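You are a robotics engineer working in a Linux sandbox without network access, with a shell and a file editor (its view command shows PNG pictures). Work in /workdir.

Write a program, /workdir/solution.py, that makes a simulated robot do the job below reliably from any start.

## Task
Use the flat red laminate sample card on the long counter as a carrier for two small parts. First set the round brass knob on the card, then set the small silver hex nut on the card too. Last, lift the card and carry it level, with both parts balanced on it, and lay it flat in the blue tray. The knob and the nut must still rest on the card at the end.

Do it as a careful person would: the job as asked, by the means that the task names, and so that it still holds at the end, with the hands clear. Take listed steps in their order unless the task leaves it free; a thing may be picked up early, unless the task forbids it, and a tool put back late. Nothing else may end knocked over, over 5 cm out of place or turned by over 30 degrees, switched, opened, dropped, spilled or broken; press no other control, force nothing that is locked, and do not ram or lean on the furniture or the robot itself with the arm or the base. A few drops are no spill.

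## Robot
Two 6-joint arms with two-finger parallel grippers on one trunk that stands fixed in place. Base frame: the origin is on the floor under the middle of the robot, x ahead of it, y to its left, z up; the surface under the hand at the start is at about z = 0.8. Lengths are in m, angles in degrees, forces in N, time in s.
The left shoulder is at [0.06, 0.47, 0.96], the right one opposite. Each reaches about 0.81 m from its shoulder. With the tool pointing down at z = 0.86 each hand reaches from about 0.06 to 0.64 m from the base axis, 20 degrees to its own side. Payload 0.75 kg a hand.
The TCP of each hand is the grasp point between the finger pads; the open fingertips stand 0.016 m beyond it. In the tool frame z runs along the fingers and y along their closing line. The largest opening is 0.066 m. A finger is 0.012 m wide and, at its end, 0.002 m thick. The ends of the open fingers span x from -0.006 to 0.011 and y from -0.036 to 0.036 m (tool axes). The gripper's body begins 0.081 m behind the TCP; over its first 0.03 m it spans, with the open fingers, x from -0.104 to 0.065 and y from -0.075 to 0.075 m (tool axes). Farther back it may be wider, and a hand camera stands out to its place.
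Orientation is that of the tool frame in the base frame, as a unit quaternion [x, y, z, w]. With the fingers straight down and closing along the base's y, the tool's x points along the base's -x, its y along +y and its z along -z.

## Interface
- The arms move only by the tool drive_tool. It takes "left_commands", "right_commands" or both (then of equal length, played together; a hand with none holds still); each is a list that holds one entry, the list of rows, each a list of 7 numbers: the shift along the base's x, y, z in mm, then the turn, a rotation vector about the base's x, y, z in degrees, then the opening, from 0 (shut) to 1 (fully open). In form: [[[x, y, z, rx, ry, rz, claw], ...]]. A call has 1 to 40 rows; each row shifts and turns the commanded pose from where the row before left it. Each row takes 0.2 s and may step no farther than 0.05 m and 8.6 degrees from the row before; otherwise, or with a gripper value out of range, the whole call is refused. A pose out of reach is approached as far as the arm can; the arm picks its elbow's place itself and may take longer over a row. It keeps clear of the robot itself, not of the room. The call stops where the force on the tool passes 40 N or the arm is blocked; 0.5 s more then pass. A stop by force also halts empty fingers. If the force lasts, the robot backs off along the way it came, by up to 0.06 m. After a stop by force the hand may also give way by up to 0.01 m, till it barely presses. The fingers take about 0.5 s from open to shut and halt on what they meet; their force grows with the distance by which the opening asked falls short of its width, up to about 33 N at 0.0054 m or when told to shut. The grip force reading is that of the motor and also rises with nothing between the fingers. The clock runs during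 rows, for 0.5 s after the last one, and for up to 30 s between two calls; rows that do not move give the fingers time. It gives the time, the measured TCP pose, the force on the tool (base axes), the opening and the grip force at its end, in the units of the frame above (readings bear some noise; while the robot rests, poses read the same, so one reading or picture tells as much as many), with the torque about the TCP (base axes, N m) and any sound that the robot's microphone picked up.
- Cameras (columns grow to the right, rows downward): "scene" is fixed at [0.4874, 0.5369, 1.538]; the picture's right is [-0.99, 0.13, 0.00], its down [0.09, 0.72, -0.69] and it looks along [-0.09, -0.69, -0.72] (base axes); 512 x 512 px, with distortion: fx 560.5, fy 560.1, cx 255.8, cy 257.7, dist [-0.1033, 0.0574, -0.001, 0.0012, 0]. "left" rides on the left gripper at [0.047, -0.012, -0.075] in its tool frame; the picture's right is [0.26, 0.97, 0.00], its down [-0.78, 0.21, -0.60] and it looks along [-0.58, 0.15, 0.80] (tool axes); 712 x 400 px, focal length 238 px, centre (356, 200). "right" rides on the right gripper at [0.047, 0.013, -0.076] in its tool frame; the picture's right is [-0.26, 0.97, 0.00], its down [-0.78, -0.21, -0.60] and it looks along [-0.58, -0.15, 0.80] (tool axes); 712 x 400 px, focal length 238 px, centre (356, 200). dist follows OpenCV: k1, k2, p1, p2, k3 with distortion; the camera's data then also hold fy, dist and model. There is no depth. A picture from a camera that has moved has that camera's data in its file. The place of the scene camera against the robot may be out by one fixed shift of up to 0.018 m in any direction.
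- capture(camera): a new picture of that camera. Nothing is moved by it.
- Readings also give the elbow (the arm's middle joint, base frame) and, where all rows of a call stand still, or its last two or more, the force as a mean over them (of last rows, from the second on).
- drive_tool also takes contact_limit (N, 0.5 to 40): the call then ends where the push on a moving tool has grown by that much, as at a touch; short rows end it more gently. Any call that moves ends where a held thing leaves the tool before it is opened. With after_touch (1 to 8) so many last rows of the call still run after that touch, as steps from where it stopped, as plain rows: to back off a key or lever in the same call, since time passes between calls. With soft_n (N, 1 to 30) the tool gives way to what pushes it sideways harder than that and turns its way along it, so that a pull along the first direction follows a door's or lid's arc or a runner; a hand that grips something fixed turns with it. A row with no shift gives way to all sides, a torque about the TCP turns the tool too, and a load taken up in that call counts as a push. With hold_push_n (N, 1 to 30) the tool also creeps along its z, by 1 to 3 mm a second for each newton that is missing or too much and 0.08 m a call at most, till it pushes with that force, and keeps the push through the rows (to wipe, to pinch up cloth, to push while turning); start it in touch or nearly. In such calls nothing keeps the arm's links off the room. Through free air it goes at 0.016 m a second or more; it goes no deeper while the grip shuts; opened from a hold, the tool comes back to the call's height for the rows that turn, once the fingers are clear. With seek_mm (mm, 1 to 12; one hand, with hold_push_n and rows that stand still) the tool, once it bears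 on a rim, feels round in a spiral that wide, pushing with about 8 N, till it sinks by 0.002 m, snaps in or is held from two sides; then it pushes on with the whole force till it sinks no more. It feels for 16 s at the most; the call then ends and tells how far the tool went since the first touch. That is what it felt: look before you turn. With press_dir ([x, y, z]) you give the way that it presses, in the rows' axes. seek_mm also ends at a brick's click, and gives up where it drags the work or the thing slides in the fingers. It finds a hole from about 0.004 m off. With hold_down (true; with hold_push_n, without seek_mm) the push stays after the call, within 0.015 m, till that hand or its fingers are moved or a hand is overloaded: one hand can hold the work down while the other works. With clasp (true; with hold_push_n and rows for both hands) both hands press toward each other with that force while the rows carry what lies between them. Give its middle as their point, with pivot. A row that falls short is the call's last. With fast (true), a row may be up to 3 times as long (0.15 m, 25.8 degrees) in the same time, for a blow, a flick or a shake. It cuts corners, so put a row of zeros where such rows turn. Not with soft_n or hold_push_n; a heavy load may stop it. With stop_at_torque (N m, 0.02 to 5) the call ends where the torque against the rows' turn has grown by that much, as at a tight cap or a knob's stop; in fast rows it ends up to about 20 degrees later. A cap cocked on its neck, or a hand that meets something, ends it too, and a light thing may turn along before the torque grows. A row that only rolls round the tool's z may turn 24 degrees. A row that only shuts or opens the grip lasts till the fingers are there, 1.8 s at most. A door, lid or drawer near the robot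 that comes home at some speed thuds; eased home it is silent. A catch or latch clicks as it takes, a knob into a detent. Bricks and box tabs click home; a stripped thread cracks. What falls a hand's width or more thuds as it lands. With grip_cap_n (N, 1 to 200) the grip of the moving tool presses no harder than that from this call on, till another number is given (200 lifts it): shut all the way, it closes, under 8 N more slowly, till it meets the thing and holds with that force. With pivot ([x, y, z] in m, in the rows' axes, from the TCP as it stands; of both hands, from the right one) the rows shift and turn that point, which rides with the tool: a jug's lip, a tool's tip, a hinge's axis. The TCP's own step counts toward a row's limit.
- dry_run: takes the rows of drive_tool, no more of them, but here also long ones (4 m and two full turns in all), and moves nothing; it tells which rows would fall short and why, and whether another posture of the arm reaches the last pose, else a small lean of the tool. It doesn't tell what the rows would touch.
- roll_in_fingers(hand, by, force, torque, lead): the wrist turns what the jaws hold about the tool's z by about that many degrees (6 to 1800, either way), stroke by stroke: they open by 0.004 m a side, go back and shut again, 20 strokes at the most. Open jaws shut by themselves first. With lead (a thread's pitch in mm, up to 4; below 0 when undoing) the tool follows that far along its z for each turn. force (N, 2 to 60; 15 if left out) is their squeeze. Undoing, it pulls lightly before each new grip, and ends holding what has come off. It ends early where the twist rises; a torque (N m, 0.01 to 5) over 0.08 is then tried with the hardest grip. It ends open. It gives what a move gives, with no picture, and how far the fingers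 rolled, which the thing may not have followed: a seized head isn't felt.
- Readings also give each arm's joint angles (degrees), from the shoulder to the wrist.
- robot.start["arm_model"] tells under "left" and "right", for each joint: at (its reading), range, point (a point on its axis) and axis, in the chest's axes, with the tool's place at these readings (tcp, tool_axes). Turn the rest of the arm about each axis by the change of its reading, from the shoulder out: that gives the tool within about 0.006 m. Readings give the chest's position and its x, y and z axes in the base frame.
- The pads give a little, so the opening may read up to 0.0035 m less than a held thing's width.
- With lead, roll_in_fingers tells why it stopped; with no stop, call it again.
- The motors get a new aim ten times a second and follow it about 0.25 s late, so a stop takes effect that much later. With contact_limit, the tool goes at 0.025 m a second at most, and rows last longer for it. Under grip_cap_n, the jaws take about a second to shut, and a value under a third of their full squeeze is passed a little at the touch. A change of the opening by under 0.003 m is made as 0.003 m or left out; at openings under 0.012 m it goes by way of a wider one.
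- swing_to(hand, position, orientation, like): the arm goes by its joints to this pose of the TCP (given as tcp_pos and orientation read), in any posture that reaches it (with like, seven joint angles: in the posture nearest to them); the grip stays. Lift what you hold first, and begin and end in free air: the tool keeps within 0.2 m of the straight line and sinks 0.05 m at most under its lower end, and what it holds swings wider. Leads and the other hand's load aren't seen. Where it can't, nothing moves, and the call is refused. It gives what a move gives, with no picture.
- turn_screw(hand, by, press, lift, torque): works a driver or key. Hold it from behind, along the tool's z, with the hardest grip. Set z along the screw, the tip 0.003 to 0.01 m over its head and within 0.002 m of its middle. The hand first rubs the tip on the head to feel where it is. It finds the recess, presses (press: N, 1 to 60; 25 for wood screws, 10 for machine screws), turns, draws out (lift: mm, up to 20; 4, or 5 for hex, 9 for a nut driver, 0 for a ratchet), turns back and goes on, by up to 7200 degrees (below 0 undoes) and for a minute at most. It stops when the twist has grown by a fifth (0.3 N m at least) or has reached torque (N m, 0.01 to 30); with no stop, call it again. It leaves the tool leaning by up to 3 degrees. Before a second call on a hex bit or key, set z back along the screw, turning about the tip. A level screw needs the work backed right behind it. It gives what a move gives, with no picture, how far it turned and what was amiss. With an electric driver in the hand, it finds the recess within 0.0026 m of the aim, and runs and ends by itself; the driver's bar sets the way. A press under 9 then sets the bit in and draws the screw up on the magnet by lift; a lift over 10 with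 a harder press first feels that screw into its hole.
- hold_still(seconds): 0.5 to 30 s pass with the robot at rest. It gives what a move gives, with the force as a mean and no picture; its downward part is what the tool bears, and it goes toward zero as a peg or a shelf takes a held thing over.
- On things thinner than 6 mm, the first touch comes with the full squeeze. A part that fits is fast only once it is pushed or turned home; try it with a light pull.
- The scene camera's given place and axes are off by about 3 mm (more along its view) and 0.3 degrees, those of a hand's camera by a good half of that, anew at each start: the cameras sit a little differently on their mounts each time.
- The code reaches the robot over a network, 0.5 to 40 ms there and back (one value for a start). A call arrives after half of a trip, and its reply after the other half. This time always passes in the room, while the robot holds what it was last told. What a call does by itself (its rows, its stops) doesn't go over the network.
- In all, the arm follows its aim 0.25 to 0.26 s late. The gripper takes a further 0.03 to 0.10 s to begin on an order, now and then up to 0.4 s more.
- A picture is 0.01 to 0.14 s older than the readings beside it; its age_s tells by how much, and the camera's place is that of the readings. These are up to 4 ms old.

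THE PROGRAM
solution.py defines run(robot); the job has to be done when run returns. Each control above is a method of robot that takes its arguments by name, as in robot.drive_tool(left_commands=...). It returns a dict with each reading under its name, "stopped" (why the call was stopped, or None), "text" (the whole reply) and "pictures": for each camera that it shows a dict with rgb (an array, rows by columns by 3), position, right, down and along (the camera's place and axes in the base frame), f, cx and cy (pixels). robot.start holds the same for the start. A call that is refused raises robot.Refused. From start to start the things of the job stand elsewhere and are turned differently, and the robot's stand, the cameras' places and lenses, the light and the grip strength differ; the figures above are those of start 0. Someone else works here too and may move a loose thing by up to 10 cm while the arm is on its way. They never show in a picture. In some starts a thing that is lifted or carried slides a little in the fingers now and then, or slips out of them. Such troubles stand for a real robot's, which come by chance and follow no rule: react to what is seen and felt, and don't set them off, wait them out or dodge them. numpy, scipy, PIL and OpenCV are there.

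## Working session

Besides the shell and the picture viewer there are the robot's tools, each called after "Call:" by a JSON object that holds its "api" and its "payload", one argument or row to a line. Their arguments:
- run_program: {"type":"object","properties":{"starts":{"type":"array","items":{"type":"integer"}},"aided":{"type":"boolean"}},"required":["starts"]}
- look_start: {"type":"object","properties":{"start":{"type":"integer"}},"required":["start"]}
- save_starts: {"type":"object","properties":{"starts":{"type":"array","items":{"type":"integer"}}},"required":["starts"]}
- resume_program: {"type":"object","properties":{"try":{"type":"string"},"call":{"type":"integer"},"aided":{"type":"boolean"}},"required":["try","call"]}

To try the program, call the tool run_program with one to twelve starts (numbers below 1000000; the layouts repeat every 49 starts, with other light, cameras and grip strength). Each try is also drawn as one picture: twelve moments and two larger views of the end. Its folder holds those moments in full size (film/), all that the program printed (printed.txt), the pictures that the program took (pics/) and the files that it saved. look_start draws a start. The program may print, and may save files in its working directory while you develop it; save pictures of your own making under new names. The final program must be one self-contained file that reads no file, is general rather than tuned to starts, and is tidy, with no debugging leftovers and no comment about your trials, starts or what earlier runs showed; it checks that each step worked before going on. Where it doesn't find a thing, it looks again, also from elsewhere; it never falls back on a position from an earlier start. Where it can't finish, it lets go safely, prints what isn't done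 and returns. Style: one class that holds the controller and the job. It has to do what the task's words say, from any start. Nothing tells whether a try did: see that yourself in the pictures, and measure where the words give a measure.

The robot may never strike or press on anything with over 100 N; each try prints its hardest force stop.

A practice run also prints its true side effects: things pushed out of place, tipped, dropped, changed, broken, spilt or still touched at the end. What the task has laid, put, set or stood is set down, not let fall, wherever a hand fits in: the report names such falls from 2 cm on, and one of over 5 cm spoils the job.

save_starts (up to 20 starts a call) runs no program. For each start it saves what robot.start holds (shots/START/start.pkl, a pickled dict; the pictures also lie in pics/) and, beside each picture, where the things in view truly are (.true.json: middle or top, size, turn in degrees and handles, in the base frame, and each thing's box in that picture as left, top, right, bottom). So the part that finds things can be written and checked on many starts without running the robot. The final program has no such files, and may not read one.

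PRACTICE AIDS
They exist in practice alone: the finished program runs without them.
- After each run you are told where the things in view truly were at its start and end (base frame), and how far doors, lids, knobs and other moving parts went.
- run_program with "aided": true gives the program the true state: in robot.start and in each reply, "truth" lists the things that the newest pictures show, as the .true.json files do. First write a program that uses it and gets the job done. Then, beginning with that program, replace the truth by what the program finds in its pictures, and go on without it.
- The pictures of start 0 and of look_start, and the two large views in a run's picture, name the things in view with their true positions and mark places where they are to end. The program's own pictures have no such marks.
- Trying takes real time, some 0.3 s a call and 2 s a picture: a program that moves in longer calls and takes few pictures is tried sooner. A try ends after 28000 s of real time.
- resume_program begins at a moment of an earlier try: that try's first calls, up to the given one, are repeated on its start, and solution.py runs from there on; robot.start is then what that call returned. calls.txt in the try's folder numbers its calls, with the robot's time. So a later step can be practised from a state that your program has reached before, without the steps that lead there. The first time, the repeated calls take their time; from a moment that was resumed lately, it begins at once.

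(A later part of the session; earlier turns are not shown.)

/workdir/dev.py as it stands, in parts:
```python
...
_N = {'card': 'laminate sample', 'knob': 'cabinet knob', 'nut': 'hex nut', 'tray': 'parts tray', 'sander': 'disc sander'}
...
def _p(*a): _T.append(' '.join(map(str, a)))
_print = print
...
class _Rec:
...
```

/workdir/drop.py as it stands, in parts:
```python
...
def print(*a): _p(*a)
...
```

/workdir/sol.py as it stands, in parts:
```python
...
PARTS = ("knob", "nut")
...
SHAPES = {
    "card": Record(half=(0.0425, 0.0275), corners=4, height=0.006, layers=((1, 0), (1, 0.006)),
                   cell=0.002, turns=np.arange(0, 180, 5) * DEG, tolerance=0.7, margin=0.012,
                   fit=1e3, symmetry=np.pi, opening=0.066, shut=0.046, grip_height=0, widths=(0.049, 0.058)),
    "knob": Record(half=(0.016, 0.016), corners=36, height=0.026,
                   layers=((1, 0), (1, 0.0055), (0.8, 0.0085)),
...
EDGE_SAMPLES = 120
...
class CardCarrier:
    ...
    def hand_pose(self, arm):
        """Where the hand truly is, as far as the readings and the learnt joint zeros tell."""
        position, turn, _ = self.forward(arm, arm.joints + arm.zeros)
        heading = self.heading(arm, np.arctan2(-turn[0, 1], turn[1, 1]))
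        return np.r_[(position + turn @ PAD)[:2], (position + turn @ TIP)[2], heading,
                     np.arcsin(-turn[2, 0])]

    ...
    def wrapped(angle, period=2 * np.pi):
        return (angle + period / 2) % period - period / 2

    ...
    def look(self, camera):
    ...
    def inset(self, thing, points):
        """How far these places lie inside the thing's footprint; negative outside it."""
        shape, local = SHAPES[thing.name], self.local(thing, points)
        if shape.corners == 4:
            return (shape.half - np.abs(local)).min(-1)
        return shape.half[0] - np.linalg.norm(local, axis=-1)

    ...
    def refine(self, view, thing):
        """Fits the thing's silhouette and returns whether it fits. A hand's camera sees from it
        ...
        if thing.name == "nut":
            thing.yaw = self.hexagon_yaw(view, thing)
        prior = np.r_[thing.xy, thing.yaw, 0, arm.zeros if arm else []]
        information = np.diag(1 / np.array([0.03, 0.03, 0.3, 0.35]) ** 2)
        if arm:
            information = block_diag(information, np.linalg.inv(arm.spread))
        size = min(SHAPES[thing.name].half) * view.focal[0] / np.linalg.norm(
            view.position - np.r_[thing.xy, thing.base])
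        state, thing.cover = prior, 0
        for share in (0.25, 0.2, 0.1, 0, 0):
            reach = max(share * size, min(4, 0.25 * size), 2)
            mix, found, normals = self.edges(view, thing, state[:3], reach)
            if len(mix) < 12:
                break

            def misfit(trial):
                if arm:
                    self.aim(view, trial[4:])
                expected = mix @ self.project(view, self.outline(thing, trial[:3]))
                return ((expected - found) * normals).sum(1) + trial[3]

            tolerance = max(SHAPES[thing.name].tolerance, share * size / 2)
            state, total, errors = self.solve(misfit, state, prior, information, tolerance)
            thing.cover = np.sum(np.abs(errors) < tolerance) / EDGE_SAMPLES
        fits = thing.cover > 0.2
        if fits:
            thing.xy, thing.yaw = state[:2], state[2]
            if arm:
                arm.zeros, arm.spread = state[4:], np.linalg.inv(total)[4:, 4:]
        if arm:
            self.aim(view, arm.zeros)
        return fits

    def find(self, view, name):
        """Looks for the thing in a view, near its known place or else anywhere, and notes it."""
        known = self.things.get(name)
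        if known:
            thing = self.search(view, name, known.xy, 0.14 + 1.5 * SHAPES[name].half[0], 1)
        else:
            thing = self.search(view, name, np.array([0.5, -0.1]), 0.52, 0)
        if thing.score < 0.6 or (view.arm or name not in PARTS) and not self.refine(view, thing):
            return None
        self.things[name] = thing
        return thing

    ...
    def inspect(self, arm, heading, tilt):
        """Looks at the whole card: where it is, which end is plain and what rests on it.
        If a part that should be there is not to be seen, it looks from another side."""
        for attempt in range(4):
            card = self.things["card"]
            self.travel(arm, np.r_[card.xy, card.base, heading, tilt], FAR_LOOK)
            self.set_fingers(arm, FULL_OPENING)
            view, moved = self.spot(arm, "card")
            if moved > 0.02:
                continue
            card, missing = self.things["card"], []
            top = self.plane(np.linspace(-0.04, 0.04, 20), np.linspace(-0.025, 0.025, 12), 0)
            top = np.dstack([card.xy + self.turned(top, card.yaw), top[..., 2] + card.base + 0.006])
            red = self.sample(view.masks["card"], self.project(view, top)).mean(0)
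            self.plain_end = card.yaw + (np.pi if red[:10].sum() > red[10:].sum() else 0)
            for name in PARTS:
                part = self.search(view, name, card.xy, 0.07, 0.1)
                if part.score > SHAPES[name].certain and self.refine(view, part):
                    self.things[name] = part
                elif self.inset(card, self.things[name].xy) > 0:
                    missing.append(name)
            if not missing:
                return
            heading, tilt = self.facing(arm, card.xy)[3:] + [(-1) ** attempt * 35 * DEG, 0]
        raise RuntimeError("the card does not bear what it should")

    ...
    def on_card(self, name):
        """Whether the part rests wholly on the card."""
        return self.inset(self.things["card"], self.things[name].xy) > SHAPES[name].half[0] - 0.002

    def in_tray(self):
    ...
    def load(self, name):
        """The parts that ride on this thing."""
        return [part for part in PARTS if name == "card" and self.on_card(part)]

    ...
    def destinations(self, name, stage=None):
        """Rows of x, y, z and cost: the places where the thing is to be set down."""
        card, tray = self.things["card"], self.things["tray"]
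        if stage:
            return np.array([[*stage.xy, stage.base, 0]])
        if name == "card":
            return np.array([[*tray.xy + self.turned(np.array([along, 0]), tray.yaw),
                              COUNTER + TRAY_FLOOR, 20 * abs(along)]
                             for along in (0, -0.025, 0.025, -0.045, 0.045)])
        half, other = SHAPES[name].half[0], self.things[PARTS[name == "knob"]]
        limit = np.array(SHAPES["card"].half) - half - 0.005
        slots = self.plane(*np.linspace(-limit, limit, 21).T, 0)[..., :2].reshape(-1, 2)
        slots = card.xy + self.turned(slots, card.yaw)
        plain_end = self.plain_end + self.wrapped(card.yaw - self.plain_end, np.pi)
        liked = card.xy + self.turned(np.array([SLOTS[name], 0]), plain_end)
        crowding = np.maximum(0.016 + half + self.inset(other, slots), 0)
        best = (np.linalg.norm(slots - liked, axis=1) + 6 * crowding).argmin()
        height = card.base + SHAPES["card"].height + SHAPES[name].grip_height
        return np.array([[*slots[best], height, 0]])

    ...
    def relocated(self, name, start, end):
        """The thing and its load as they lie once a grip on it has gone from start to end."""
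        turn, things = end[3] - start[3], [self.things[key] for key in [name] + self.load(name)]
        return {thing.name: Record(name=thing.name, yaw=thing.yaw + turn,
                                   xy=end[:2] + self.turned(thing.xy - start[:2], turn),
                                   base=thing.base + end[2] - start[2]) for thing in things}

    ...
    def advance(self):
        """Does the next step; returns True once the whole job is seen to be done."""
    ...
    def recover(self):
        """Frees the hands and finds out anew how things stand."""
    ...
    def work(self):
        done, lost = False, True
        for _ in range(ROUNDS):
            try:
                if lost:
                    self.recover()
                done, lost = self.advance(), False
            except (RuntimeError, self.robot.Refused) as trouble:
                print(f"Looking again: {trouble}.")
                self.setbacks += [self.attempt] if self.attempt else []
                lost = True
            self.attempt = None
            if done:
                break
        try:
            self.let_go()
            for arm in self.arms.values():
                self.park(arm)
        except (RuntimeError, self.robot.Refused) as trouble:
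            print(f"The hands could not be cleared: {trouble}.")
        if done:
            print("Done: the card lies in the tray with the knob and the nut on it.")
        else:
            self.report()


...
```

View /workdir/m.jpg

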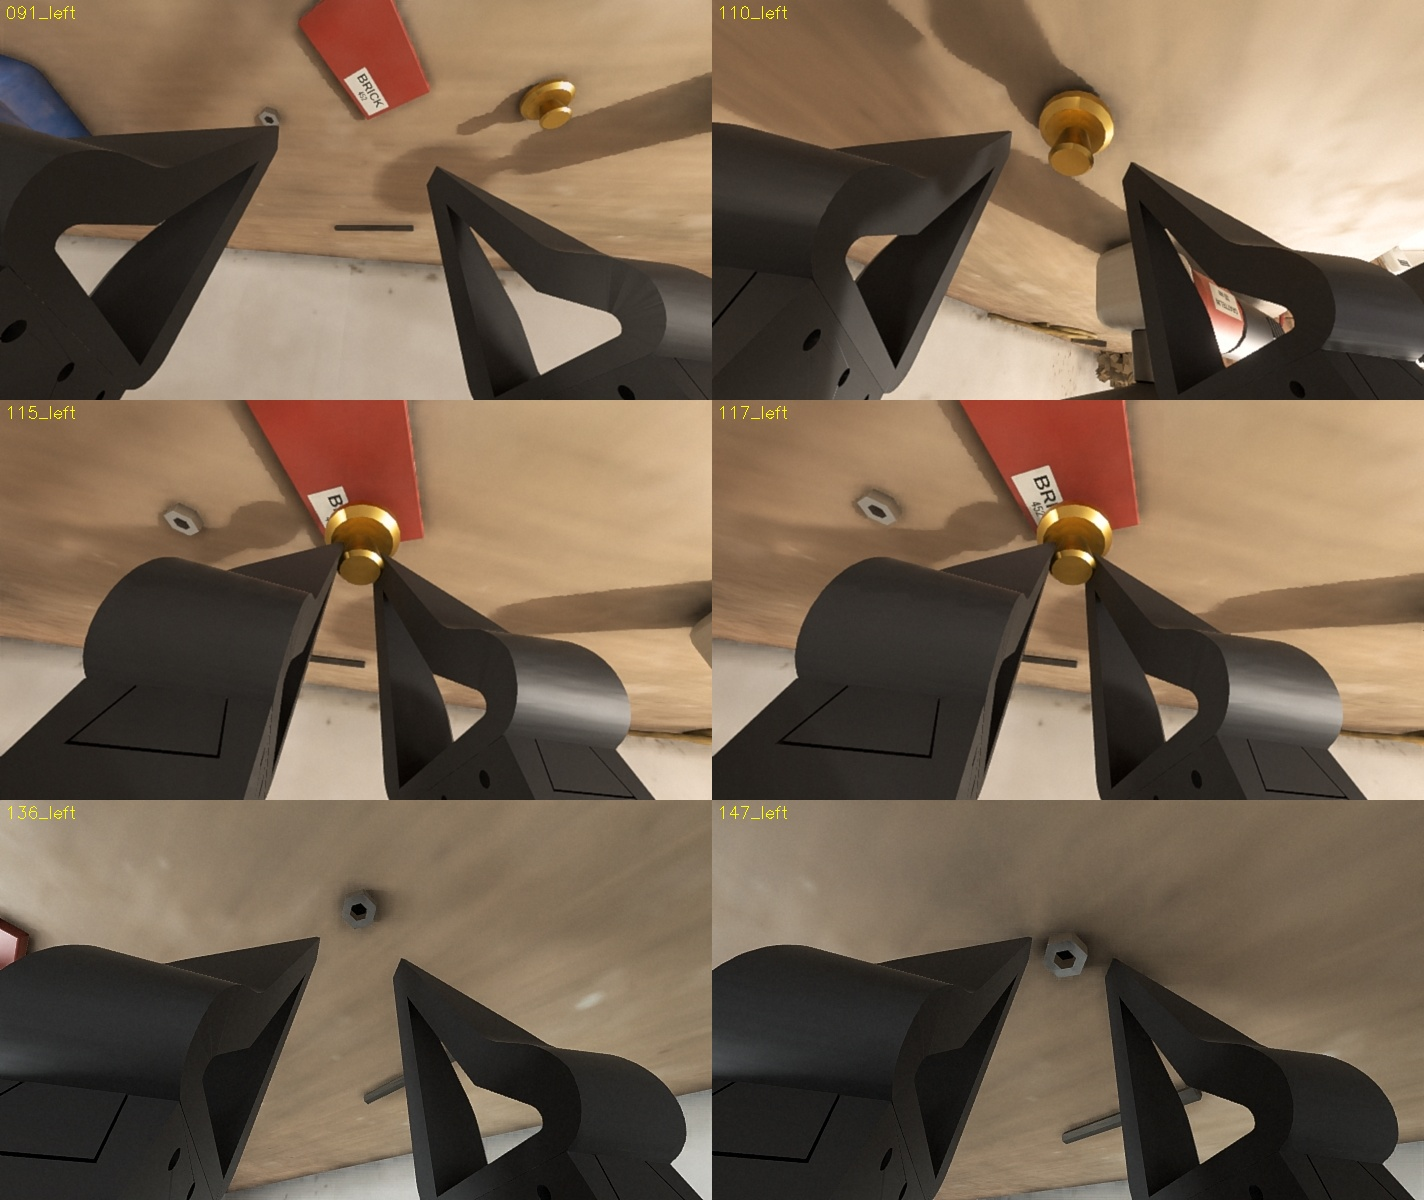

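```bash
cd /workdir && cat > place.py <<'E'
import re,glob,sys,numpy as np
for d in sorted(sum([glob.glob(a) for a in sys.argv[1:]],[])):
    o=[];cur=None
    for ln in open(d+'/trace.txt'):
        if ln.startswith('TRANSFER'): cur=ln.split()[1]
        if ln.startswith('  after') and cur in('knob','nut'):
            g={k:(np.array(v.split(),float),float(y)) for k,v,y in re.findall(r'(card|knob|nut)\[([^\]]*)\]y(-?\d+)',ln)}
            if cur not in g: continue
            a=np.radians(g['card'][1]);v=g[cur][0][:2]-g['card'][0][:2]
            l=np.array([v@[np.cos(a),np.sin(a)],v@[-np.sin(a),np.cos(a)]])
            o.append(f"{cur[0]}({l[0]:.0f},{l[1]:.0f})")
    print(d[5:].replace('_start',':'),*o,end=' ; ')
E
python3 place.py 'runs/01[346]*'; echo; grep -c "ok=False" runs/01[346]*/trace.txt | grep -v ":0" | tr '\n' ' '; echo; grep "ok=False" runs/01[36]*/trace.txt | cut -c6-130
```

```text
013:0 k(17,-1) n(-30,3) ; 013:1 k(15,3) n(-24,-2) ; 013:15 k(18,0) n(-27,-1) ; 013:18 k(19,-2) n(-25,1) ; 013:19 k(18,-1) n(-29,-1) ; 013:2 k(18,2) n(-23,2) ; 013:24 k(20,-0) n(-26,-2) ; 013:25 k(17,-2) k(17,-2) n(-26,1) ; 013:29 k(19,-1) n(-29,1) ; 013:33 k(17,-2) n(-26,0) ; 013:44 k(16,0) n(-26,1) ; 013:9 k(18,1) n(-24,0) ; 014:19 k(18,-3) n(-28,-1) ; 014:54 k(16,0) n(-26,-1) ; 014:59 k(19,1) n(-27,1) k(22,4) ; 014:68 k(17,-2) n(-23,-0) ; 014:81 k(18,-2) n(-25,1) ; 014:86 k(20,-0) n(-23,1) ; 014:87 k(18,-1) n(-26,0) ; 014:89 k(16,2) n(-26,-1) ; 014:90 k(18,5) n(-25,1) ; 014:92 k(14,-6) n(-26,0) ; 014:94 k(21,-3) n(-26,-0) ; 014:97 k(17,2) n(-26,1) ; 016:17 k(16,-4) n(-26,-2) ; 016:19 k(20,-0) n(-28,-0) ; 016:37 k(17,-1) n(-27,-14) ; 016:38 k(16,-2) n(-26,1) ; 016:40 k(17,-2) n(-28,1) ; 016:41 k(16,2) n(-26,1) ; 016:43 k(16,-3) n(-28,-1) ; 016:48 k(29,0) n(-22,1) k(19,-3) ;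 016:59 k(18,2) n(-25,2) ; 016:87 k(15,-7) n(-24,-1) ; 016:90 k(18,2) n(-28,1) ; 016:94 k(16,3) n(-25,0) ; 
runs/013_start33/trace.txt:1 runs/013_start9/trace.txt:1 runs/014_start54/trace.txt:1 runs/014_start87/trace.txt:2 runs/016_start19/trace.txt:1 runs/016_start90/trace.txt:1 
013_start33/trace.txt:  13 see r knob ok=False [550.1 -74. ] y0 b0.806 s0.60 err[  90.1 -222. ] z[-0.4 -0.4 -0.3  4.2 -1.5  0
013_start9/trace.txt:  102 see r knob ok=False [369. -79.] y0 b0.806 s1.31 err[21. -0.] z[ 0.4  0.5 -0.4 -4.6 -3.7  1. ]
016_start19/trace.txt:  20 see l knob ok=False [386.1 143.8] y0 b0.800 s1.15 err[6.1 9.8] z[-0.  -0.5 -0.3  1.  -0.   0.5]
016_start90/trace.txt:  124 see l nut ok=False [532.3 204. ] y-26 b0.800 s1.16 err[ 2.3 -3. ] z[-0.1 -0.  -0.2  0.1 -0.5 -0.5
```

```bash
cd /workdir && awk '/TRANSFER nut/,/after/' runs/016_start37/trace.txt | cut -c1-190 | grep -v " tc " ; ls runs/016_start37/pics | grep png | tr '\n' ' '
```

```text
TRANSFER nut None card[382.   1. 803.]y59t0 knob[392.  15. 819.]y83t0 nut[586.  77. 803.]y-64t0
  109 t159 l go [404.6  41.1 950. ][-120.   35.] e[-0.5  3.9 -1.2][-0.6 -0.6] F[ 2.3 -3.1  5.5] w26.6 
  110 t160 l go [404.6  41.1 896.3][-120.   35.] e[-1.7  0.9 -0.9][-0.9 -0.5] F[ 3.8 -1.5  5.5] w26.6 
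  112 search l card [386.4   5.4] s1.35 err[4.4 4.4]
  112 see l card ok=True [383.1   3.3] y58 b0.800 s1.35 err[1.1 2.3] z[ 0.1  0.1  0.3 -1.3 -0.4 -0.7]
  112 search l knob [391.1  12.8] s1.32 err[-0.9 -2.2]
  112 see l knob ok=True [392.5  15.3] y2 b0.806 s1.32 err[0.5 0.3] z[ 0.1  0.1  0.3 -1.3 -0.4 -0.7]
  112 search l nut [452.1  -8.7] s-0.23 err[-133.9  -85.7]
TAKE nut left cost 1.6
  113 t163 l go [411.6  53.1 950. ][-120.   35.] e[-0.3  1.5 -0.3][-0.  -0.3] F[-2.1  1.  -8.2] w65.8 
  114 t166 l go [574.6 111.9 950. ][-60.  35.] e[ 0.2 -1.3  1.7][0.2 0.1] F[-13.2   7.4  -1.1] w65.8 
  115 t167 l go [574.6 111.9 896.3][-60.  35.] e[ 2.4 -1.   1.5][-0.1  0.2] F[ 4.5 -3.5  7.2] w65.8 
  117 search l nut [586.2  84.2] s1.18 err[0.2 7.2]
  117 see l nut ok=True [588.8  83. ] y25 b0.800 s1.18 err[2.8 6. ] z[ 0.1  0.2  0.3 -1.4 -0.8 -1. ]
  118 t171 l go [580.7  88.7 834.7][-35.  30.] e[-0.  -0.9 -2. ][ 0.3 -0.4] F[-19.7  15.8   0.7] w33.6 
  119 search l nut [587.   84.2] s1.19 err[1.  7.2]
  119 see l nut ok=True [587.7  84.1] y25 b0.800 s1.19 err[1.7 7.1] z[ 0.1  0.   0.3 -1.5 -0.6 -1.2]
  120 t172 l go [587.7  84.1 816. ][-35.  30.] e[-0.7 -1.4 -0.8][ 0.  -0.2] F[-20.1  13.3   3.8] w33.6 
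  121 t173 l go [587.7  84.1 809. ][-35.  30.] e[ 0.5 -2.2 -0.3][0.3 0.1] F[ 2.6 -3.7  5.6] w33.6 
  TOUCH -2.4 card[382.   1. 803.]y59t0 knob[392.  15. 819.]y83t0 nut[586.  77. 803.]y-64t0
  129 search l nut [587.9  84.3] s1.19 err[1.9 7.3]
  129 see l nut ok=True [589.4  83.4] y26 b0.800 s1.19 err[3.4 6.4] z[ 0.1 -0.1  0.3 -1.6 -0.6 -1.2]
  GRIP w16.8 f32.8 card[382.   1. 803.]y59t0 knob[392.  15. 819.]y83t0 nut[585.  76. 804.]y-64t0
  131 t184 l go [587.7  84.1 810. ][-35.  30.] e[ 0.2 -0.1  6.3][0.2 0.2] F[-3.6  1.3 -8.7] w16.8 nut[583.  78. 821.]y-64t1
  132 t188 l go [368.3 -20.9 846. ][ 0. 30.] e[ 0.4  0.1 -2.4][ 0.1 -0.2] F[-7.1 20.7  0.1] w16.8 nut[364. -27. 848.]y-29t1
  133 search l card [385.3   7.5] s1.42 err[3.3 6.5]
  133 see l card ok=True [388.9   6.1] y59 b0.800 s1.42 err[6.9 5.1] z[ 0.2 -0.1  0.1 -1.8 -0.7 -0.8]
  134 t189 l go [385.5 -25.  846. ][ 0. 30.] e[ 0.1 -0.  -2.2][ 0.2 -0. ] F[-11.4  21.9  -0.7] w16.8 nut[380. -29. 846.]y-29t1
  135 search l card [389.2   6.3] s1.44 err[7.2 5.3]
  135 see l card ok=True [390.1   6.4] y58 b0.800 s1.44 err[8.1 5.4] z[ 0.2 -0.1  0.1 -1.9 -0.8 -0.7]
  136 t190 l go [386.2 -24.6 822. ][ 0. 30.] e[-0.9 -0.2 -0.3][ 0.2 -0.2] F[-1.3  1.1  5.2] w16.8 nut[379. -29. 824.]y-29t1
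  137 t192 l go [386.2 -24.6 815. ][ 0. 30.] e[ 0.1 -0.4 -0.6][0.5 0.1] F[ 0.7 -0.4  4.9] w16.8 nut[380. -29. 817.]y-28t1
  TOUCH 1.1 card[383.  -1. 803.]y59t0 knob[393.  13. 819.]y84t0 nut[381. -30. 810.]y-29t0
  145 t201 l go [386.2 -24.6 837.1][ 0. 30.] e[0.1 0.2 1.4][ 0.1 -0. ] F[-0.9  1.5 -8.4] w28.7 
  146 t203 l go [363.8 -24.6 950. ][ 0. 30.] e[-1.3  1.6  0.2][-0.  -0.1] F[ 0.1  1.9 -9.5] w28.7 
  after card[383.  -1. 803.]y59t0 knob[393.  13. 819.]y84t0 nut[381. -31. 809.]y-29t0
000_left.png 000_right.png 000_scene.png 004_scene.png 007_right.png 009_scene.png 011_left.png 017_left.png 019_left.png 022_left.png 024_left.png 034_left.png 037_scene.png 045_scene.png 049_right.png 051_right.png 062_right.png 064_scene.png 068_scene.png 089_left.png 094_left.png 097_left.png 110_left.png 115_left.png 134_left.png 140_left.png 142_left.png 153_left.png 158_left.png 160_left.png 176_right.png 178_scene.png 182_right.png 184_right.png 189_right.png 191_right.png 201_right.png 203_scene.png 210_scene.png 212_right.png 214_scene.png 218_right.png 220_right.png 230_right.png 232_scene.png 238_scene.png 240_right.png 242_scene.png 246_right.png 248_right.png 250_right.png 260_right.png 270_right.png 272_scene.png 275_scene.png 289_right.png 
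```

```bash
cd /workdir && python3 - <<'E'
s=open('sol.py').read()
def rep(a,b):
    global s
    assert s.count(a)==1,(s.count(a),a)
    s=s.replace(a,b)
rep('''        if thing.score < 0.6 or (view.arm or name not in PARTS) and not self.refine(view, thing):
            return None
        self.things[name] = thing
''','''        if thing.score < 0.6 or not self.confirm(view, thing):
            return None
        if known:
            turn = self.wrapped(thing.yaw - known.yaw, np.pi)
            self.things.update(self.relocated(name, np.r_[known.xy, known.base, 0],
                                              np.r_[thing.xy, thing.base, turn]))
        self.things[name] = thing
''')
rep('''    def find(self, view, name):
''','''    def confirm(self, view, thing):
        """Whether a match is the thing. The scene camera shows too little of a part's edge."""
        return (not view.arm and thing.name in PARTS) or self.refine(view, thing) or thing.score > 1.1

    def find(self, view, name):
''')
rep('''and self.refine(view, part):''','''and self.confirm(view, part):''')
rep('''        """Whether the part rests wholly on the card."""
        return self.inset(self.things["card"], self.things[name].xy) > SHAPES[name].half[0] - 0.002
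''','''        """Whether the part rests well on the card; once the nut is there, a little may hang over."""
        card = self.things["card"]
        share = 0.7 if self.inset(card, self.things["nut"].xy) > 0 else 0.95
        return self.inset(card, self.things[name].xy) > share * SHAPES[name].half[0]
''')
rep('np.maximum(0.016 + half + self.inset(other, slots), 0)','np.maximum(0.013 + half + self.inset(other, slots), 0)')
rep('''        state, thing.cover = prior, 0
''','''        state, cover = prior, 0
''')
rep('''            thing.cover = np.sum(np.abs(errors) < tolerance) / EDGE_SAMPLES
        fits = thing.cover > 0.2
''','''            cover = np.sum(np.abs(errors) < tolerance) / EDGE_SAMPLES
        fits = cover > 0.2
''')
open('sol.py','w').write(s)
E
cat drop.py; cat devq.py | head -30; grep -n cover *.py | grep -v "^sol" | grep -v recover | head
```

```text
class Drop(Dev):
    k = 0
    def deliver(s, plan):
        if plan.name != 'card' or plan.stage or len(s.load('card')) < 2: return super().deliver(plan)
        arm = plan.arm; h = [6, 10, 6, 10, 14, 14, 18, 18][s.k]; s.k += 1
        s.move(arm, arm.goal + h / 1000 * UP, pace=0.008)
        s.move(arm, arm.goal.copy(), pace=0.008)
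        T = s.robot.T; g = lambda k: np.array(T[_N[k]]['centre']) * 1000
        rel = lambda k: s.turned((g(k) - g('card'))[:2], -np.radians(T[_N['card']]['yaw']))
        s.look(arm.hand); z = g('card')[2] - 803; n0, k0 = rel('nut'), rel('knob'); t0 = T[_N['nut']]['tilt']
        d = np.array([0, -18. if s.k % 2 else 18., 0, 0, 0, 0])
        arm.opening = 0.046
        s.send(arm, [d, d, 0 * d, 0 * d], [0.046, 0.057, 0.057, 0.057]); arm.command = (arm.command[0] + 2 * d[:3] / 1000, arm.command[1]); arm.goal = s.hand_pose(arm)
        s.release(arm); s.look('scene'); s.look(arm.hand)
        _print(f"[h{z:.0f} n{np.linalg.norm(rel('nut')-n0):.0f}/{t0}>{T[_N['nut']]['tilt']} k{np.linalg.norm(rel('knob')-k0):.0f}/{T[_N['knob']]['tilt']}]", end='')
        if s.k == 8 or 20 < T[_N['nut']]['tilt'] < 160 or T[_N['knob']]['tilt'] > 20: raise KeyError
        raise RuntimeError('')
def print(*a): _p(*a)
def run(robot):
    r = _Rec(robot)
    try: Drop(r).work()
    except KeyError: pass
    open('trace.txt', 'w').write('\n'.join(_T) + '\n')


# ======== development wrapper (never part of the final program) ========
import pickle, traceback
np.set_printoptions(precision=1, suppress=True, linewidth=220)
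_N = {'card': 'laminate sample', 'knob': 'cabinet knob', 'nut': 'hex nut', 'tray': 'parts tray', 'sander': 'disc sander'}
_T = []
def _p(*a): _T.append(' '.join(map(str, a)))
_print = print
def print(*a): _p(*a); _print(*a)
class _Rec:
    def __init__(s, r): s.r = r; s.start = r.start; s.Refused = r.Refused; s.log = []; s.n = 0; s.T = {}; s.up(r.start)
    def up(s, r):
        for t in r.get('truth') or []: s.T[t['name']] = t
    def drive_tool(s, **k):
        r = s.r.drive_tool(**k); s.n += 1; s.up(r); s.log.append(('drive', s.n, k, r))
        if r['stopped']: print('   STOP', s.n, r['stopped'][:90])
        return r
    def capture(s, **k):
        r = s.r.capture(**k); s.n += 1; s.up(r); s.log.append(('cap', s.n, k, dict(r, T=dict(s.T)))); return r
class Dev(CardCarrier):
    def tr(s, names=('card', 'knob', 'nut')):
        return ' '.join(f"{k}{np.array(t['centre'])*1000}y{t['yaw']:.0f}t{t['tilt']}" for k in names for t in [s.robot.T.get(_N[k])] if t)
    def move(s, arm, *poses, pace=0.03, free=True):
        pose = poses[-1]
        try: super().move(arm, *poses, pace=pace, free=free)
        finally:
            e = s.hand_pose(arm) - pose; r = s.reading
            s.robot.log.append(('move', s.robot.n, arm.hand, dict(pose=pose.copy(), err=e, free=free, held=arm.held, zeros=arm.zeros.copy(), trail=arm.trail.copy(), pace=pace)))
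            _p(f"  {s.robot.n} t{r['clock']:.0f} {arm.hand[0]} {'go' if free else 'tc'} {pose[:3]*1000}{np.degrees(pose[3:])} e{e[:3]*1000}{np.degrees(e[3:])} F{np.array(r[arm.hand+'_ft_force'])} w{r[arm.hand+'_width']*1000:.1f}", s.tr([arm.held]) if arm.held else '')
t1.py:19:            o+=f' | {k} {e[0].round(0)} {e[1]:.1f} s{th.score:.2f} c{th.cover:.2f} x{th.surprise:.1f} {time.time()-t0:.1f}s'
```

```bash
cd /workdir && python3 - <<'E'
s=open('sol.py').read()
def rep(a,b):
    global s
    assert s.count(a)==1,(s.count(a),a)
    s=s.replace(a,b)
rep('''        done, lost = False, True
        for _ in range(ROUNDS):
            try:
                if lost:
                    self.recover()
                done, lost = self.advance(), False
''','''        done, lost, blind = False, True, 0
        for _ in range(ROUNDS):
            try:
                if lost:
                    blind += 1
                    self.recover()
                    blind = 0
                done, lost = self.advance(), False
''')
rep('''            if done:
                break
        try:''','''            if done or blind == 3:
                break
        try:''')
open('sol.py','w').write(s)
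E
cat > inj.py <<'E'


ROUNDS = 9
class Inject(Dev):
    """Lets the loaded card go at a chosen distance from the tray's rim, to practise recoveries."""
    k = 0
    def send(s, arm, steps, openings=()):
        if not (arm.held == 'card' and len(s.load('card')) == 2 and len(steps) > 8 and not len(openings) and s.k < 2):
            return super().send(arm, steps, openings)
        steps = np.array(steps); here = s.hand_pose(arm)[:2]
        way = here + np.cumsum(steps[:, :2], 0) / 1000; d = s.inset(s.things['tray'], way) * 1000
        seed = int(abs(s.robot.start['left_tcp_pos'][0]) * 1e5 + abs(s.robot.start['right_tcp_pos'][1]) * 1e4) + s.k
        want = np.random.default_rng(seed).uniform(*[(-60, 0), (-15, 50)][s.k])
        if d[-1] < 0 or d[0] > want: return super().send(arm, steps, openings)
        i = int(np.argmax(d >= want)) if d.max() >= want else len(d) - 2
        i = max(i, 1); s.k += 1; rest = steps[i + 2:]
        turn = np.eye(3)
        for r in rest: turn = Rotation.from_rotvec(r[3:], degrees=True).as_matrix() @ turn
        arm.command = (arm.command[0] - rest[:, :3].sum(0) / 1000, turn.T @ arm.command[1])
        rows = np.vstack([steps[:i + 2], np.zeros((2, 6))])
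        out = super().send(arm, rows, [0.046] * i + [0.058] * 2)
        arm.goal = s.hand_pose(arm); s.look('scene')
        T = s.robot.T; g = lambda k: np.array(T[_N[k]]['centre'])
        tray = Record(name='tray', xy=g('tray')[:2], yaw=np.radians(T[_N['tray']]['yaw']))
        _print(f"[d{d[i]:.0f}:", *[f"{k[0]} in{s.inset(tray, g(k)[:2])*1000:.0f} z{g(k)[2]*1000-800:.0f} t{T[_N[k]]['tilt']}" for k in ('card', 'knob', 'nut')], end='] ')
        return out
def print(*a): _p(*a); _print(str(a[0]).replace('Looking again: the ', '~')[:34], end=' ')
def run(robot):
    r = _Rec(robot)
    try: Inject(r).work()
    except Exception: _print(traceback.format_exc())
    pickle.dump((r.start, r.log), open('log.pkl', 'wb'))
    open('trace.txt', 'w').write('\n'.join(_T) + '\n')
E
cat sol.py dev.py inj.py > solution.py && python3 -c "import solution"
```

```text
(no output)
```

Call:
{"api": "run_program", "payload": {
  "starts": [3,4,5,7,8,11,13,14,16,20,22,26],
  "aided": true
}}

```text
start 3: the program ran to its end; ended at 575 s after 481 calls; force stops 0; side effects: knob tipped; nut tipped; picture: runs/017_start3/film.png
truly, at the start (base frame, m): cabinet knob middle [0.344, 0.071, 0.813], turned 65.0 degrees; laminate sample middle [0.436, -0.139, 0.803], turned -152.0 degrees; hex nut middle [0.499, -0.016, 0.803], turned 100.0 degrees; parts tray middle [0.452, -0.408, 0.82], turned 128.0 degrees; disc sander switch middle [0.376, 0.33, 0.871], slid to -0.0 (shut 0.0, open 0.012); disc sander middle [0.373, 0.336, 0.856], turned -58.0 degrees
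truly, at the end (base frame, m): cabinet knob middle [0.479, -0.447, 0.817], turned -29.0 degrees; laminate sample middle [0.498, -0.391, 0.807], turned -156.0 degrees; hex nut middle [0.511, -0.426, 0.807], turned -65.0 degrees; parts tray middle [0.53, -0.477, 0.82], turned 127.0 degrees; disc sander switch middle [0.376, 0.33, 0.871], slid to -0.0 (shut 0.0, open 0.012); disc sander middle [0.373, 0.336, 0.856], turned -58.0 degrees
truly, parts that move: disc sander switch slides from 0 (shut) to 12 (open) mm: -0 at the start, -0 to -0 on the way, -0 at the end
T knob ; T nut ; T card ; [d-29: c in-134 z3 t0 k in-135 z19 t0 n in-130 z9 t0] ~card slipped out of the fingers. T knob ; T card ; [d44: c in42 z7 t0 k in58 z17 t180 n in64 z7 t180] ~card slipped out of the fingers. T knob ; T knob ; ~fingers do not get around the kno T knob ; T knob ; ~fingers do not get around the kno Not done: the knob is not seen res Not done: the nut is not seen rest Not done: the loaded card is not s

start 4: the program ran to its end; ended at 435 s after 320 calls; force stops 0; side effects: knob tipped; picture: runs/017_start4/film.png
truly, at the start (base frame, m): cabinet knob middle [0.316, 0.08, 0.813], turned 88.0 degrees; laminate sample middle [0.305, -0.011, 0.803], turned 35.0 degrees; hex nut middle [0.481, 0.005, 0.803], turned -132.0 degrees; parts tray middle [0.529, -0.315, 0.82], turned -86.0 degrees; disc sander switch middle [0.376, 0.38, 0.871], slid to -0.0 (shut 0.0, open 0.012); disc sander middle [0.373, 0.386, 0.856], turned -58.0 degrees; masonry bit middle [0.67, 0.049, 0.805], turned -82.0 degrees
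truly, at the end (base frame, m): cabinet knob middle [0.417, -0.113, 0.814], turned -111.0 degrees; laminate sample middle [0.423, -0.182, 0.823], turned 34.0 degrees; hex nut middle [0.396, -0.143, 0.803], turned 94.0 degrees; parts tray middle [0.529, -0.315, 0.82], turned -86.0 degrees; disc sander switch middle [0.376, 0.38, 0.871], slid to -0.0 (shut 0.0, open 0.012); disc sander middle [0.373, 0.386, 0.856], turned -58.0 degrees
truly, parts that move: disc sander switch slides from 0 (shut) to 12 (open) mm: -0 at the start, -0 to -0 on the way, -0 at the end
T knob ; T nut ; T card ; [d3: c in-16 z23 t51 k in-79 z14 t114 n in-51 z3 t0] ~card slipped out of the fingers. T knob ; ~card is not where it was. T knob ; ~card is not where it was. T knob ; ~card is not where it was. T knob ; ~fingers do not get around the kno T knob ; ~card is not where it was. T knob ; ~knob is not where it was. Not done: the knob is not seen res Not done: the nut is not seen rest Not done: the loaded card is not s

start 5: the program ran to its end; ended at 404 s after 305 calls; force stops 0; side effects: none; picture: runs/017_start5/film.png
truly, at the start (base frame, m): cabinet knob middle [0.413, 0.159, 0.813], turned -29.0 degrees; laminate sample middle [0.434, -0.029, 0.803], turned -83.0 degrees; hex nut middle [0.512, -0.007, 0.803], turned -62.0 degrees; parts tray middle [0.475, -0.322, 0.82], turned 28.0 degrees; disc sander middle [0.423, 0.436, 0.856], turned -58.0 degrees
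truly, at the end (base frame, m): cabinet knob middle [0.462, -0.323, 0.823], turned -79.0 degrees; laminate sample middle [0.482, -0.326, 0.807], turned -164.0 degrees; hex nut middle [0.508, -0.32, 0.813], turned 138.0 degrees; parts tray middle [0.483, -0.338, 0.82], turned 25.0 degrees; disc sander switch middle [0.426, 0.43, 0.871], slid to -0.0 (shut 0.0, open 0.012); disc sander middle [0.423, 0.436, 0.856], turned -58.0 degrees
truly, parts that move: disc sander switch slides from 0 (shut) to 12 (open) mm: -0 at the start, -0 to -0 on the way, -0 at the end
T knob ; T nut ; T card ;    STOP ~card slipped out of the fingers. T card ;    STOP [d0: c in-95 z3 t0 k in-73 z19 t0 n in-97 z9 t180] ~card slipped out of the fingers. T knob ; T card ; [d28: c in-27 z3 t0 k in-66 z16 t14 n in-127 z3 t0] ~card slipped out of the fingers. T knob ; T nut ; T card ; Not done: the loaded card is not s

start 7: the program ran to its end; ended at 324 s after 207 calls; force stops 0; side effects: knob tipped; nut tipped; hinge tray was pushed out of place; picture: runs/017_start7/film.png
truly, at the start (base frame, m): cabinet knob middle [0.429, 0.014, 0.813], turned 69.0 degrees; laminate sample middle [0.345, -0.01, 0.803], turned -126.0 degrees; hex nut middle [0.472, -0.168, 0.803], turned 40.0 degrees; parts tray middle [0.517, -0.368, 0.82], turned -67.0 degrees; disc sander switch middle [0.376, 0.33, 0.871], slid to -0.0 (shut 0.0, open 0.012); disc sander middle [0.373, 0.336, 0.856], turned -58.0 degrees
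truly, at the end (base frame, m): laminate sample middle [0.38, -0.105, 0.803], turned -145.0 degrees; parts tray middle [0.463, -0.209, 0.844], turned -57.0 degrees; disc sander switch middle [0.376, 0.33, 0.871], slid to -0.0 (shut 0.0, open 0.012); disc sander middle [0.373, 0.336, 0.856], turned -58.0 degrees
truly, parts that move: disc sander switch slides from 0 (shut) to 12 (open) mm: -0 at the start, -0 to -0 on the way, -0 at the end
T knob ; T nut ; T card ; [d-1: c in-29 z3 t0 k in-76 z14 t114 n in-80 z3 t180] ~card slipped out of the fingers. T card (stage); ~card slipped out of the fingers. ~knob is nowhere to be seen. ~knob is nowhere to be seen. ~knob is nowhere to be seen. Not done: the knob is not seen res Not done: the nut is not seen rest Not done: the loaded card is not s

start 8: the program ran to its end; ended at 273 s after 181 calls; force stops 0; side effects: nut tipped; picture: runs/017_start8/film.png
truly, at the start (base frame, m): cabinet knob middle [0.456, 0.087, 0.813], turned 51.0 degrees; laminate sample middle [0.361, -0.022, 0.803], turned 26.0 degrees; hex nut middle [0.562, -0.069, 0.803], turned -157.0 degrees; parts tray middle [0.479, -0.254, 0.82], turned -130.0 degrees; disc sander switch middle [0.376, 0.38, 0.871], slid to -0.0 (shut 0.0, open 0.012); disc sander middle [0.373, 0.386, 0.856], turned -58.0 degrees; masonry bit middle [0.67, 0.049, 0.805], turned -82.0 degrees
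truly, at the end (base frame, m): cabinet knob middle [0.43, -0.144, 0.819], turned 59.0 degrees; laminate sample middle [0.416, -0.141, 0.803], turned 42.0 degrees; hex nut middle [0.393, -0.142, 0.814], turned -136.0 degrees; parts tray middle [0.479, -0.254, 0.82], turned -130.0 degrees; disc sander switch middle [0.376, 0.38, 0.871], slid to -0.0 (shut 0.0, open 0.012); disc sander middle [0.373, 0.386, 0.856], turned -58.0 degrees
truly, parts that move: disc sander switch slides from 0 (shut) to 12 (open) mm: -0 at the start, -0 to -0 on the way, -0 at the end
T knob ; T nut ; T card ; [d-11: c in-41 z3 t0 k in-28 z19 t0 n in-58 z14 t90] ~card slipped out of the fingers. ~nut is nowhere to be seen. ~nut is nowhere to be seen. ~nut is nowhere to be seen. Not done: the knob is not seen res Not done: the nut is not seen rest Not done: the loaded card is not s

start 11: the program ran to its end; ended at 339 s after 243 calls; force stops 0; side effects: nut tipped; nut doesn't lie flat; picture: runs/017_start11/film.png
truly, at the start (base frame, m): cabinet knob middle [0.421, 0.01, 0.813], turned -18.0 degrees; laminate sample middle [0.434, -0.106, 0.803], turned 70.0 degrees; hex nut middle [0.611, -0.037, 0.803], turned -114.0 degrees; parts tray middle [0.482, -0.327, 0.82], turned 104.0 degrees; disc sander switch middle [0.426, 0.33, 0.871], slid to -0.0 (shut 0.0, open 0.012); disc sander middle [0.423, 0.336, 0.856], turned -58.0 degrees; masonry bit middle [0.72, -0.001, 0.805], turned -82.0 degrees
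truly, at the end (base frame, m): cabinet knob middle [0.443, -0.117, 0.813], turned -33.0 degrees; laminate sample middle [0.443, -0.177, 0.828], turned 50.0 degrees; hex nut middle [0.42, -0.083, 0.808], turned -104.0 degrees; parts tray middle [0.482, -0.327, 0.82], turned 104.0 degrees; disc sander switch middle [0.426, 0.33, 0.871], slid to -0.0 (shut 0.0, open 0.012); disc sander middle [0.423, 0.336, 0.856], turned -58.0 degrees
truly, parts that move: disc sander switch slides from 0 (shut) to 12 (open) mm: -0 at the start, -0 to -0 on the way, -0 at the end
T knob ; T nut ; ~fingers missed the nut. T nut ; T card ; [d-41: c in-54 z3 t0 k in-60 z19 t0 n in-34 z9 t0] ~card slipped out of the fingers. T card ; [d2: c in-25 z28 t32 k in-83 z13 t0 n in-122 z8 t90] ~card slipped out of the fingers. T knob ; ~card does not bear what it should T knob ; ~card does not bear what it should T knob ; ~card does not bear what it should T knob ; ~card does not bear what it should Not done: the knob is not seen res Not done: the loaded card is not s

start 13: the program ran to its end; ended at 504 s after 395 calls; force stops 0; side effects: knob tipped; nut tipped; picture: runs/017_start13/film.png
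truly, at the start (base frame, m): cabinet knob middle [0.47, 0.129, 0.813], turned 126.0 degrees; laminate sample middle [0.397, -0.03, 0.803], turned 74.0 degrees; hex nut middle [0.571, -0.074, 0.803], turned -71.0 degrees; parts tray middle [0.591, -0.295, 0.82], turned 63.0 degrees; disc sander middle [0.423, 0.386, 0.856], turned -58.0 degrees; masonry bit middle [0.72, 0.049, 0.805], turned -82.0 degrees
truly, at the end (base frame, m): 
truly, parts that move: disc sander switch slides from 0 (shut) to 12 (open) mm: -0 at the start, -0 to -0 on the way, -0 at the end
T knob ; T nut ; T card ; [d-38: c in-73 z3 t0 k in-66 z19 t0 n in-77 z9 t0] ~card slipped out of the fingers. T card ; T nut ; T card ; [d24: c in-31 z3 t0 k in-130 z14 t114 n in-75 z3 t180] ~card slipped out of the fingers. T card (stage); Looking again: something holds the T knob ; Looking again: nothing bears the h T knob ; ~fingers do not get around the kno Not done: the knob is not seen res Not done: the nut is not seen rest Not done: the loaded card is not s

start 14: the program ran to its end; ended at 332 s after 209 calls; force stops 0; side effects: nut tipped; nut doesn't lie flat; picture: runs/017_start14/film.png
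truly, at the start (base frame, m): cabinet knob middle [0.393, 0.081, 0.813], turned 63.0 degrees; laminate sample middle [0.361, -0.018, 0.803], turned -169.0 degrees; hex nut middle [0.586, 0.017, 0.803], turned -98.0 degrees; parts tray middle [0.537, -0.266, 0.82], turned -127.0 degrees; disc sander middle [0.373, 0.386, 0.856], turned -58.0 degrees; masonry bit middle [0.67, 0.049, 0.805], turned -82.0 degrees
truly, at the end (base frame, m): cabinet knob middle [0.407, -0.173, 0.813], turned 69.0 degrees; laminate sample middle [0.47, -0.144, 0.803], turned -145.0 degrees; hex nut middle [0.447, -0.111, 0.808], turned -145.0 degrees; parts tray middle [0.537, -0.266, 0.82], turned -127.0 degrees; disc sander switch middle [0.376, 0.38, 0.871], slid to -0.0 (shut 0.0, open 0.012); disc sander middle [0.373, 0.386, 0.856], turned -58.0 degrees
truly, parts that move: disc sander switch slides from 0 (shut) to 12 (open) mm: -0 at the start, -0 to -0 on the way, -0 at the end
T knob ; T nut ; T card ; [d-14: c in-47 z3 t0 k in-80 z13 t0 n in-85 z8 t90] ~card slipped out of the fingers. ~nut is nowhere to be seen. T knob ; ~card does not bear what it should T knob ; ~card does not bear what it should T knob ; ~card does not bear what it should ~nut is nowhere to be seen. T knob ; ~card does not bear what it should Not done: the knob is not seen res Not done: the loaded card is not s

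start 16: the program ran to its end; ended at 620 s after 536 calls; force stops 0; side effects: knob tipped; picture: runs/017_start16/film.png
truly, at the start (base frame, m): cabinet knob middle [0.442, 0.037, 0.813], turned 160.0 degrees; laminate sample middle [0.313, -0.071, 0.803], turned -92.0 degrees; hex nut middle [0.518, -0.058, 0.803], turned 168.0 degrees; parts tray middle [0.427, -0.284, 0.82], turned 150.0 degrees; disc sander switch middle [0.376, 0.33, 0.871], slid to -0.0 (shut 0.0, open 0.012); disc sander middle [0.373, 0.336, 0.856], turned -58.0 degrees
truly, at the end (base frame, m): cabinet knob middle [0.29, -0.127, 0.814], turned -164.0 degrees; laminate sample middle [0.346, -0.139, 0.825], turned -126.0 degrees; hex nut middle [0.324, -0.124, 0.803], turned -25.0 degrees; parts tray middle [0.427, -0.284, 0.82], turned 150.0 degrees; disc sander switch middle [0.376, 0.33, 0.871], slid to -0.0 (shut 0.0, open 0.012); disc sander middle [0.373, 0.336, 0.856], turned -58.0 degrees
truly, parts that move: disc sander switch slides from 0 (shut) to 12 (open) mm: -0 at the start, -0 to -0 on the way, -0 at the end
T knob ; T nut ; T card ; [d-31: c in-50 z3 t0 k in-26 z19 t0 n in-59 z9 t0] ~card slipped out of the fingers. T knob ; T card ; [d18: c in-13 z25 t57 k in-67 z14 t114 n in-39 z3 t0] ~card slipped out of the fingers. T knob ; ~fingers do not get around the kno T knob ; ~fingers do not get around the kno T knob ; ~fingers do not get around the kno T knob ; ~card is not where it was. Not done: the knob is not seen res Not done: the nut is not seen rest Not done: the loaded card is not s

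start 20: the program ran to its end; ended at 306 s after 195 calls; force stops 0; side effects: knob tipped; nut tipped; nut doesn't lie flat; picture: runs/017_start20/film.png
truly, at the start (base frame, m): cabinet knob middle [0.446, 0.076, 0.813], turned -30.0 degrees; laminate sample middle [0.352, 0.033, 0.803], turned 67.0 degrees; hex nut middle [0.526, -0.11, 0.803], turned 74.0 degrees; parts tray middle [0.494, -0.314, 0.82], turned -130.0 degrees; disc sander switch middle [0.376, 0.38, 0.871], slid to -0.0 (shut 0.0, open 0.012); disc sander middle [0.373, 0.386, 0.856], turned -58.0 degrees; masonry bit middle [0.67, 0.049, 0.805], turned -82.0 degrees
truly, at the end (base frame, m): cabinet knob middle [0.526, -0.281, 0.82], turned -133.0 degrees; laminate sample middle [0.482, -0.253, 0.807], turned 49.0 degrees; hex nut middle [0.45, -0.359, 0.812], turned -94.0 degrees; parts tray middle [0.494, -0.314, 0.82], turned -130.0 degrees; disc sander switch middle [0.376, 0.38, 0.871], slid to -0.0 (shut 0.0, open 0.012); disc sander middle [0.373, 0.386, 0.856], turned -58.0 degrees
truly, parts that move: disc sander switch slides from 0 (shut) to 12 (open) mm: -0 at the start, -0 to -0 on the way, -0 at the end
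T knob ; T nut ; T card ; [d-37: c in-58 z3 t0 k in-58 z19 t0 n in-53 z9 t0] ~card slipped out of the fingers. T card ; [d42: c in32 z7 t180 k in77 z20 t90 n in67 z12 t90] ~card slipped out of the fingers. ~nut is nowhere to be seen. ~nut is nowhere to be seen. ~nut is nowhere to be seen. Not done: the knob is not seen res Not done: the nut is not seen rest Not done: the loaded card is not s

start 22: the program ran to its end; ended at 591 s after 501 calls; force stops 0; side effects: none; picture: runs/017_start22/film.png
truly, at the start (base frame, m): cabinet knob middle [0.357, 0.134, 0.813], turned 66.0 degrees; laminate sample middle [0.362, -0.025, 0.803], turned 86.0 degrees; hex nut middle [0.568, 0.015, 0.803], turned 35.0 degrees; parts tray middle [0.426, -0.322, 0.82], turned 113.0 degrees; disc sander switch middle [0.376, 0.38, 0.871], slid to -0.0 (shut 0.0, open 0.012); disc sander middle [0.373, 0.386, 0.856], turned -58.0 degrees; masonry bit middle [0.67, 0.049, 0.805], turned -82.0 degrees
truly, at the end (base frame, m): cabinet knob middle [0.371, -0.155, 0.819], turned -57.0 degrees; laminate sample middle [0.355, -0.165, 0.803], turned 37.0 degrees; hex nut middle [0.342, -0.179, 0.809], turned -177.0 degrees; parts tray middle [0.429, -0.332, 0.82], turned 113.0 degrees; disc sander middle [0.373, 0.386, 0.856], turned -58.0 degrees
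truly, parts that move: disc sander switch slides from 0 (shut) to 12 (open) mm: -0 at the start, -0 to -0 on the way, -0 at the end
T knob ; T nut ; T card ; [d-19: c in-43 z3 t0 k in-84 z13 t0 n in-79 z6 t24] ~card slipped out of the fingers. T knob ; T nut ; ~fingers do not get around the nut T nut ; T card ; ~fingers do not get around the car T card ; ~fingers do not get around the car T card ; ~card is not where it was. Not done: the loaded card is not s

start 26: the program ran to its end; ended at 249 s after 160 calls; force stops 0; side effects: nut tipped; picture: runs/017_start26/film.png
truly, at the start (base frame, m): cabinet knob middle [0.444, 0.091, 0.813], turned 154.0 degrees; laminate sample middle [0.375, -0.009, 0.803], turned 3.0 degrees; hex nut middle [0.63, -0.067, 0.803], turned -71.0 degrees; parts tray middle [0.388, -0.199, 0.82], turned 3.0 degrees; disc sander switch middle [0.376, 0.38, 0.871], slid to -0.0 (shut 0.0, open 0.012); disc sander middle [0.373, 0.386, 0.856], turned -58.0 degrees; masonry bit middle [0.67, 0.049, 0.805], turned -82.0 degrees
truly, at the end (base frame, m): cabinet knob middle [0.397, -0.048, 0.819], turned 165.0 degrees; laminate sample middle [0.375, -0.045, 0.803], turned 9.0 degrees; hex nut middle [0.366, -0.084, 0.808], turned -153.0 degrees; parts tray middle [0.388, -0.199, 0.82], turned 3.0 degrees; disc sander switch middle [0.376, 0.38, 0.871], slid to -0.0 (shut 0.0, open 0.012); disc sander middle [0.373, 0.386, 0.856], turned -58.0 degrees
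truly, parts that move: disc sander switch slides from 0 (shut) to 12 (open) mm: -0 at the start, -0 to -0 on the way, -0 at the end
T knob ; T nut ; T card ; [d-48: c in-74 z3 t0 k in-70 z19 t0 n in-36 z8 t90] ~card slipped out of the fingers. ~nut is nowhere to be seen. ~nut is nowhere to be seen. ~nut is nowhere to be seen. Not done: the knob is not seen res Not done: the nut is not seen rest Not done: the loaded card is not s
```

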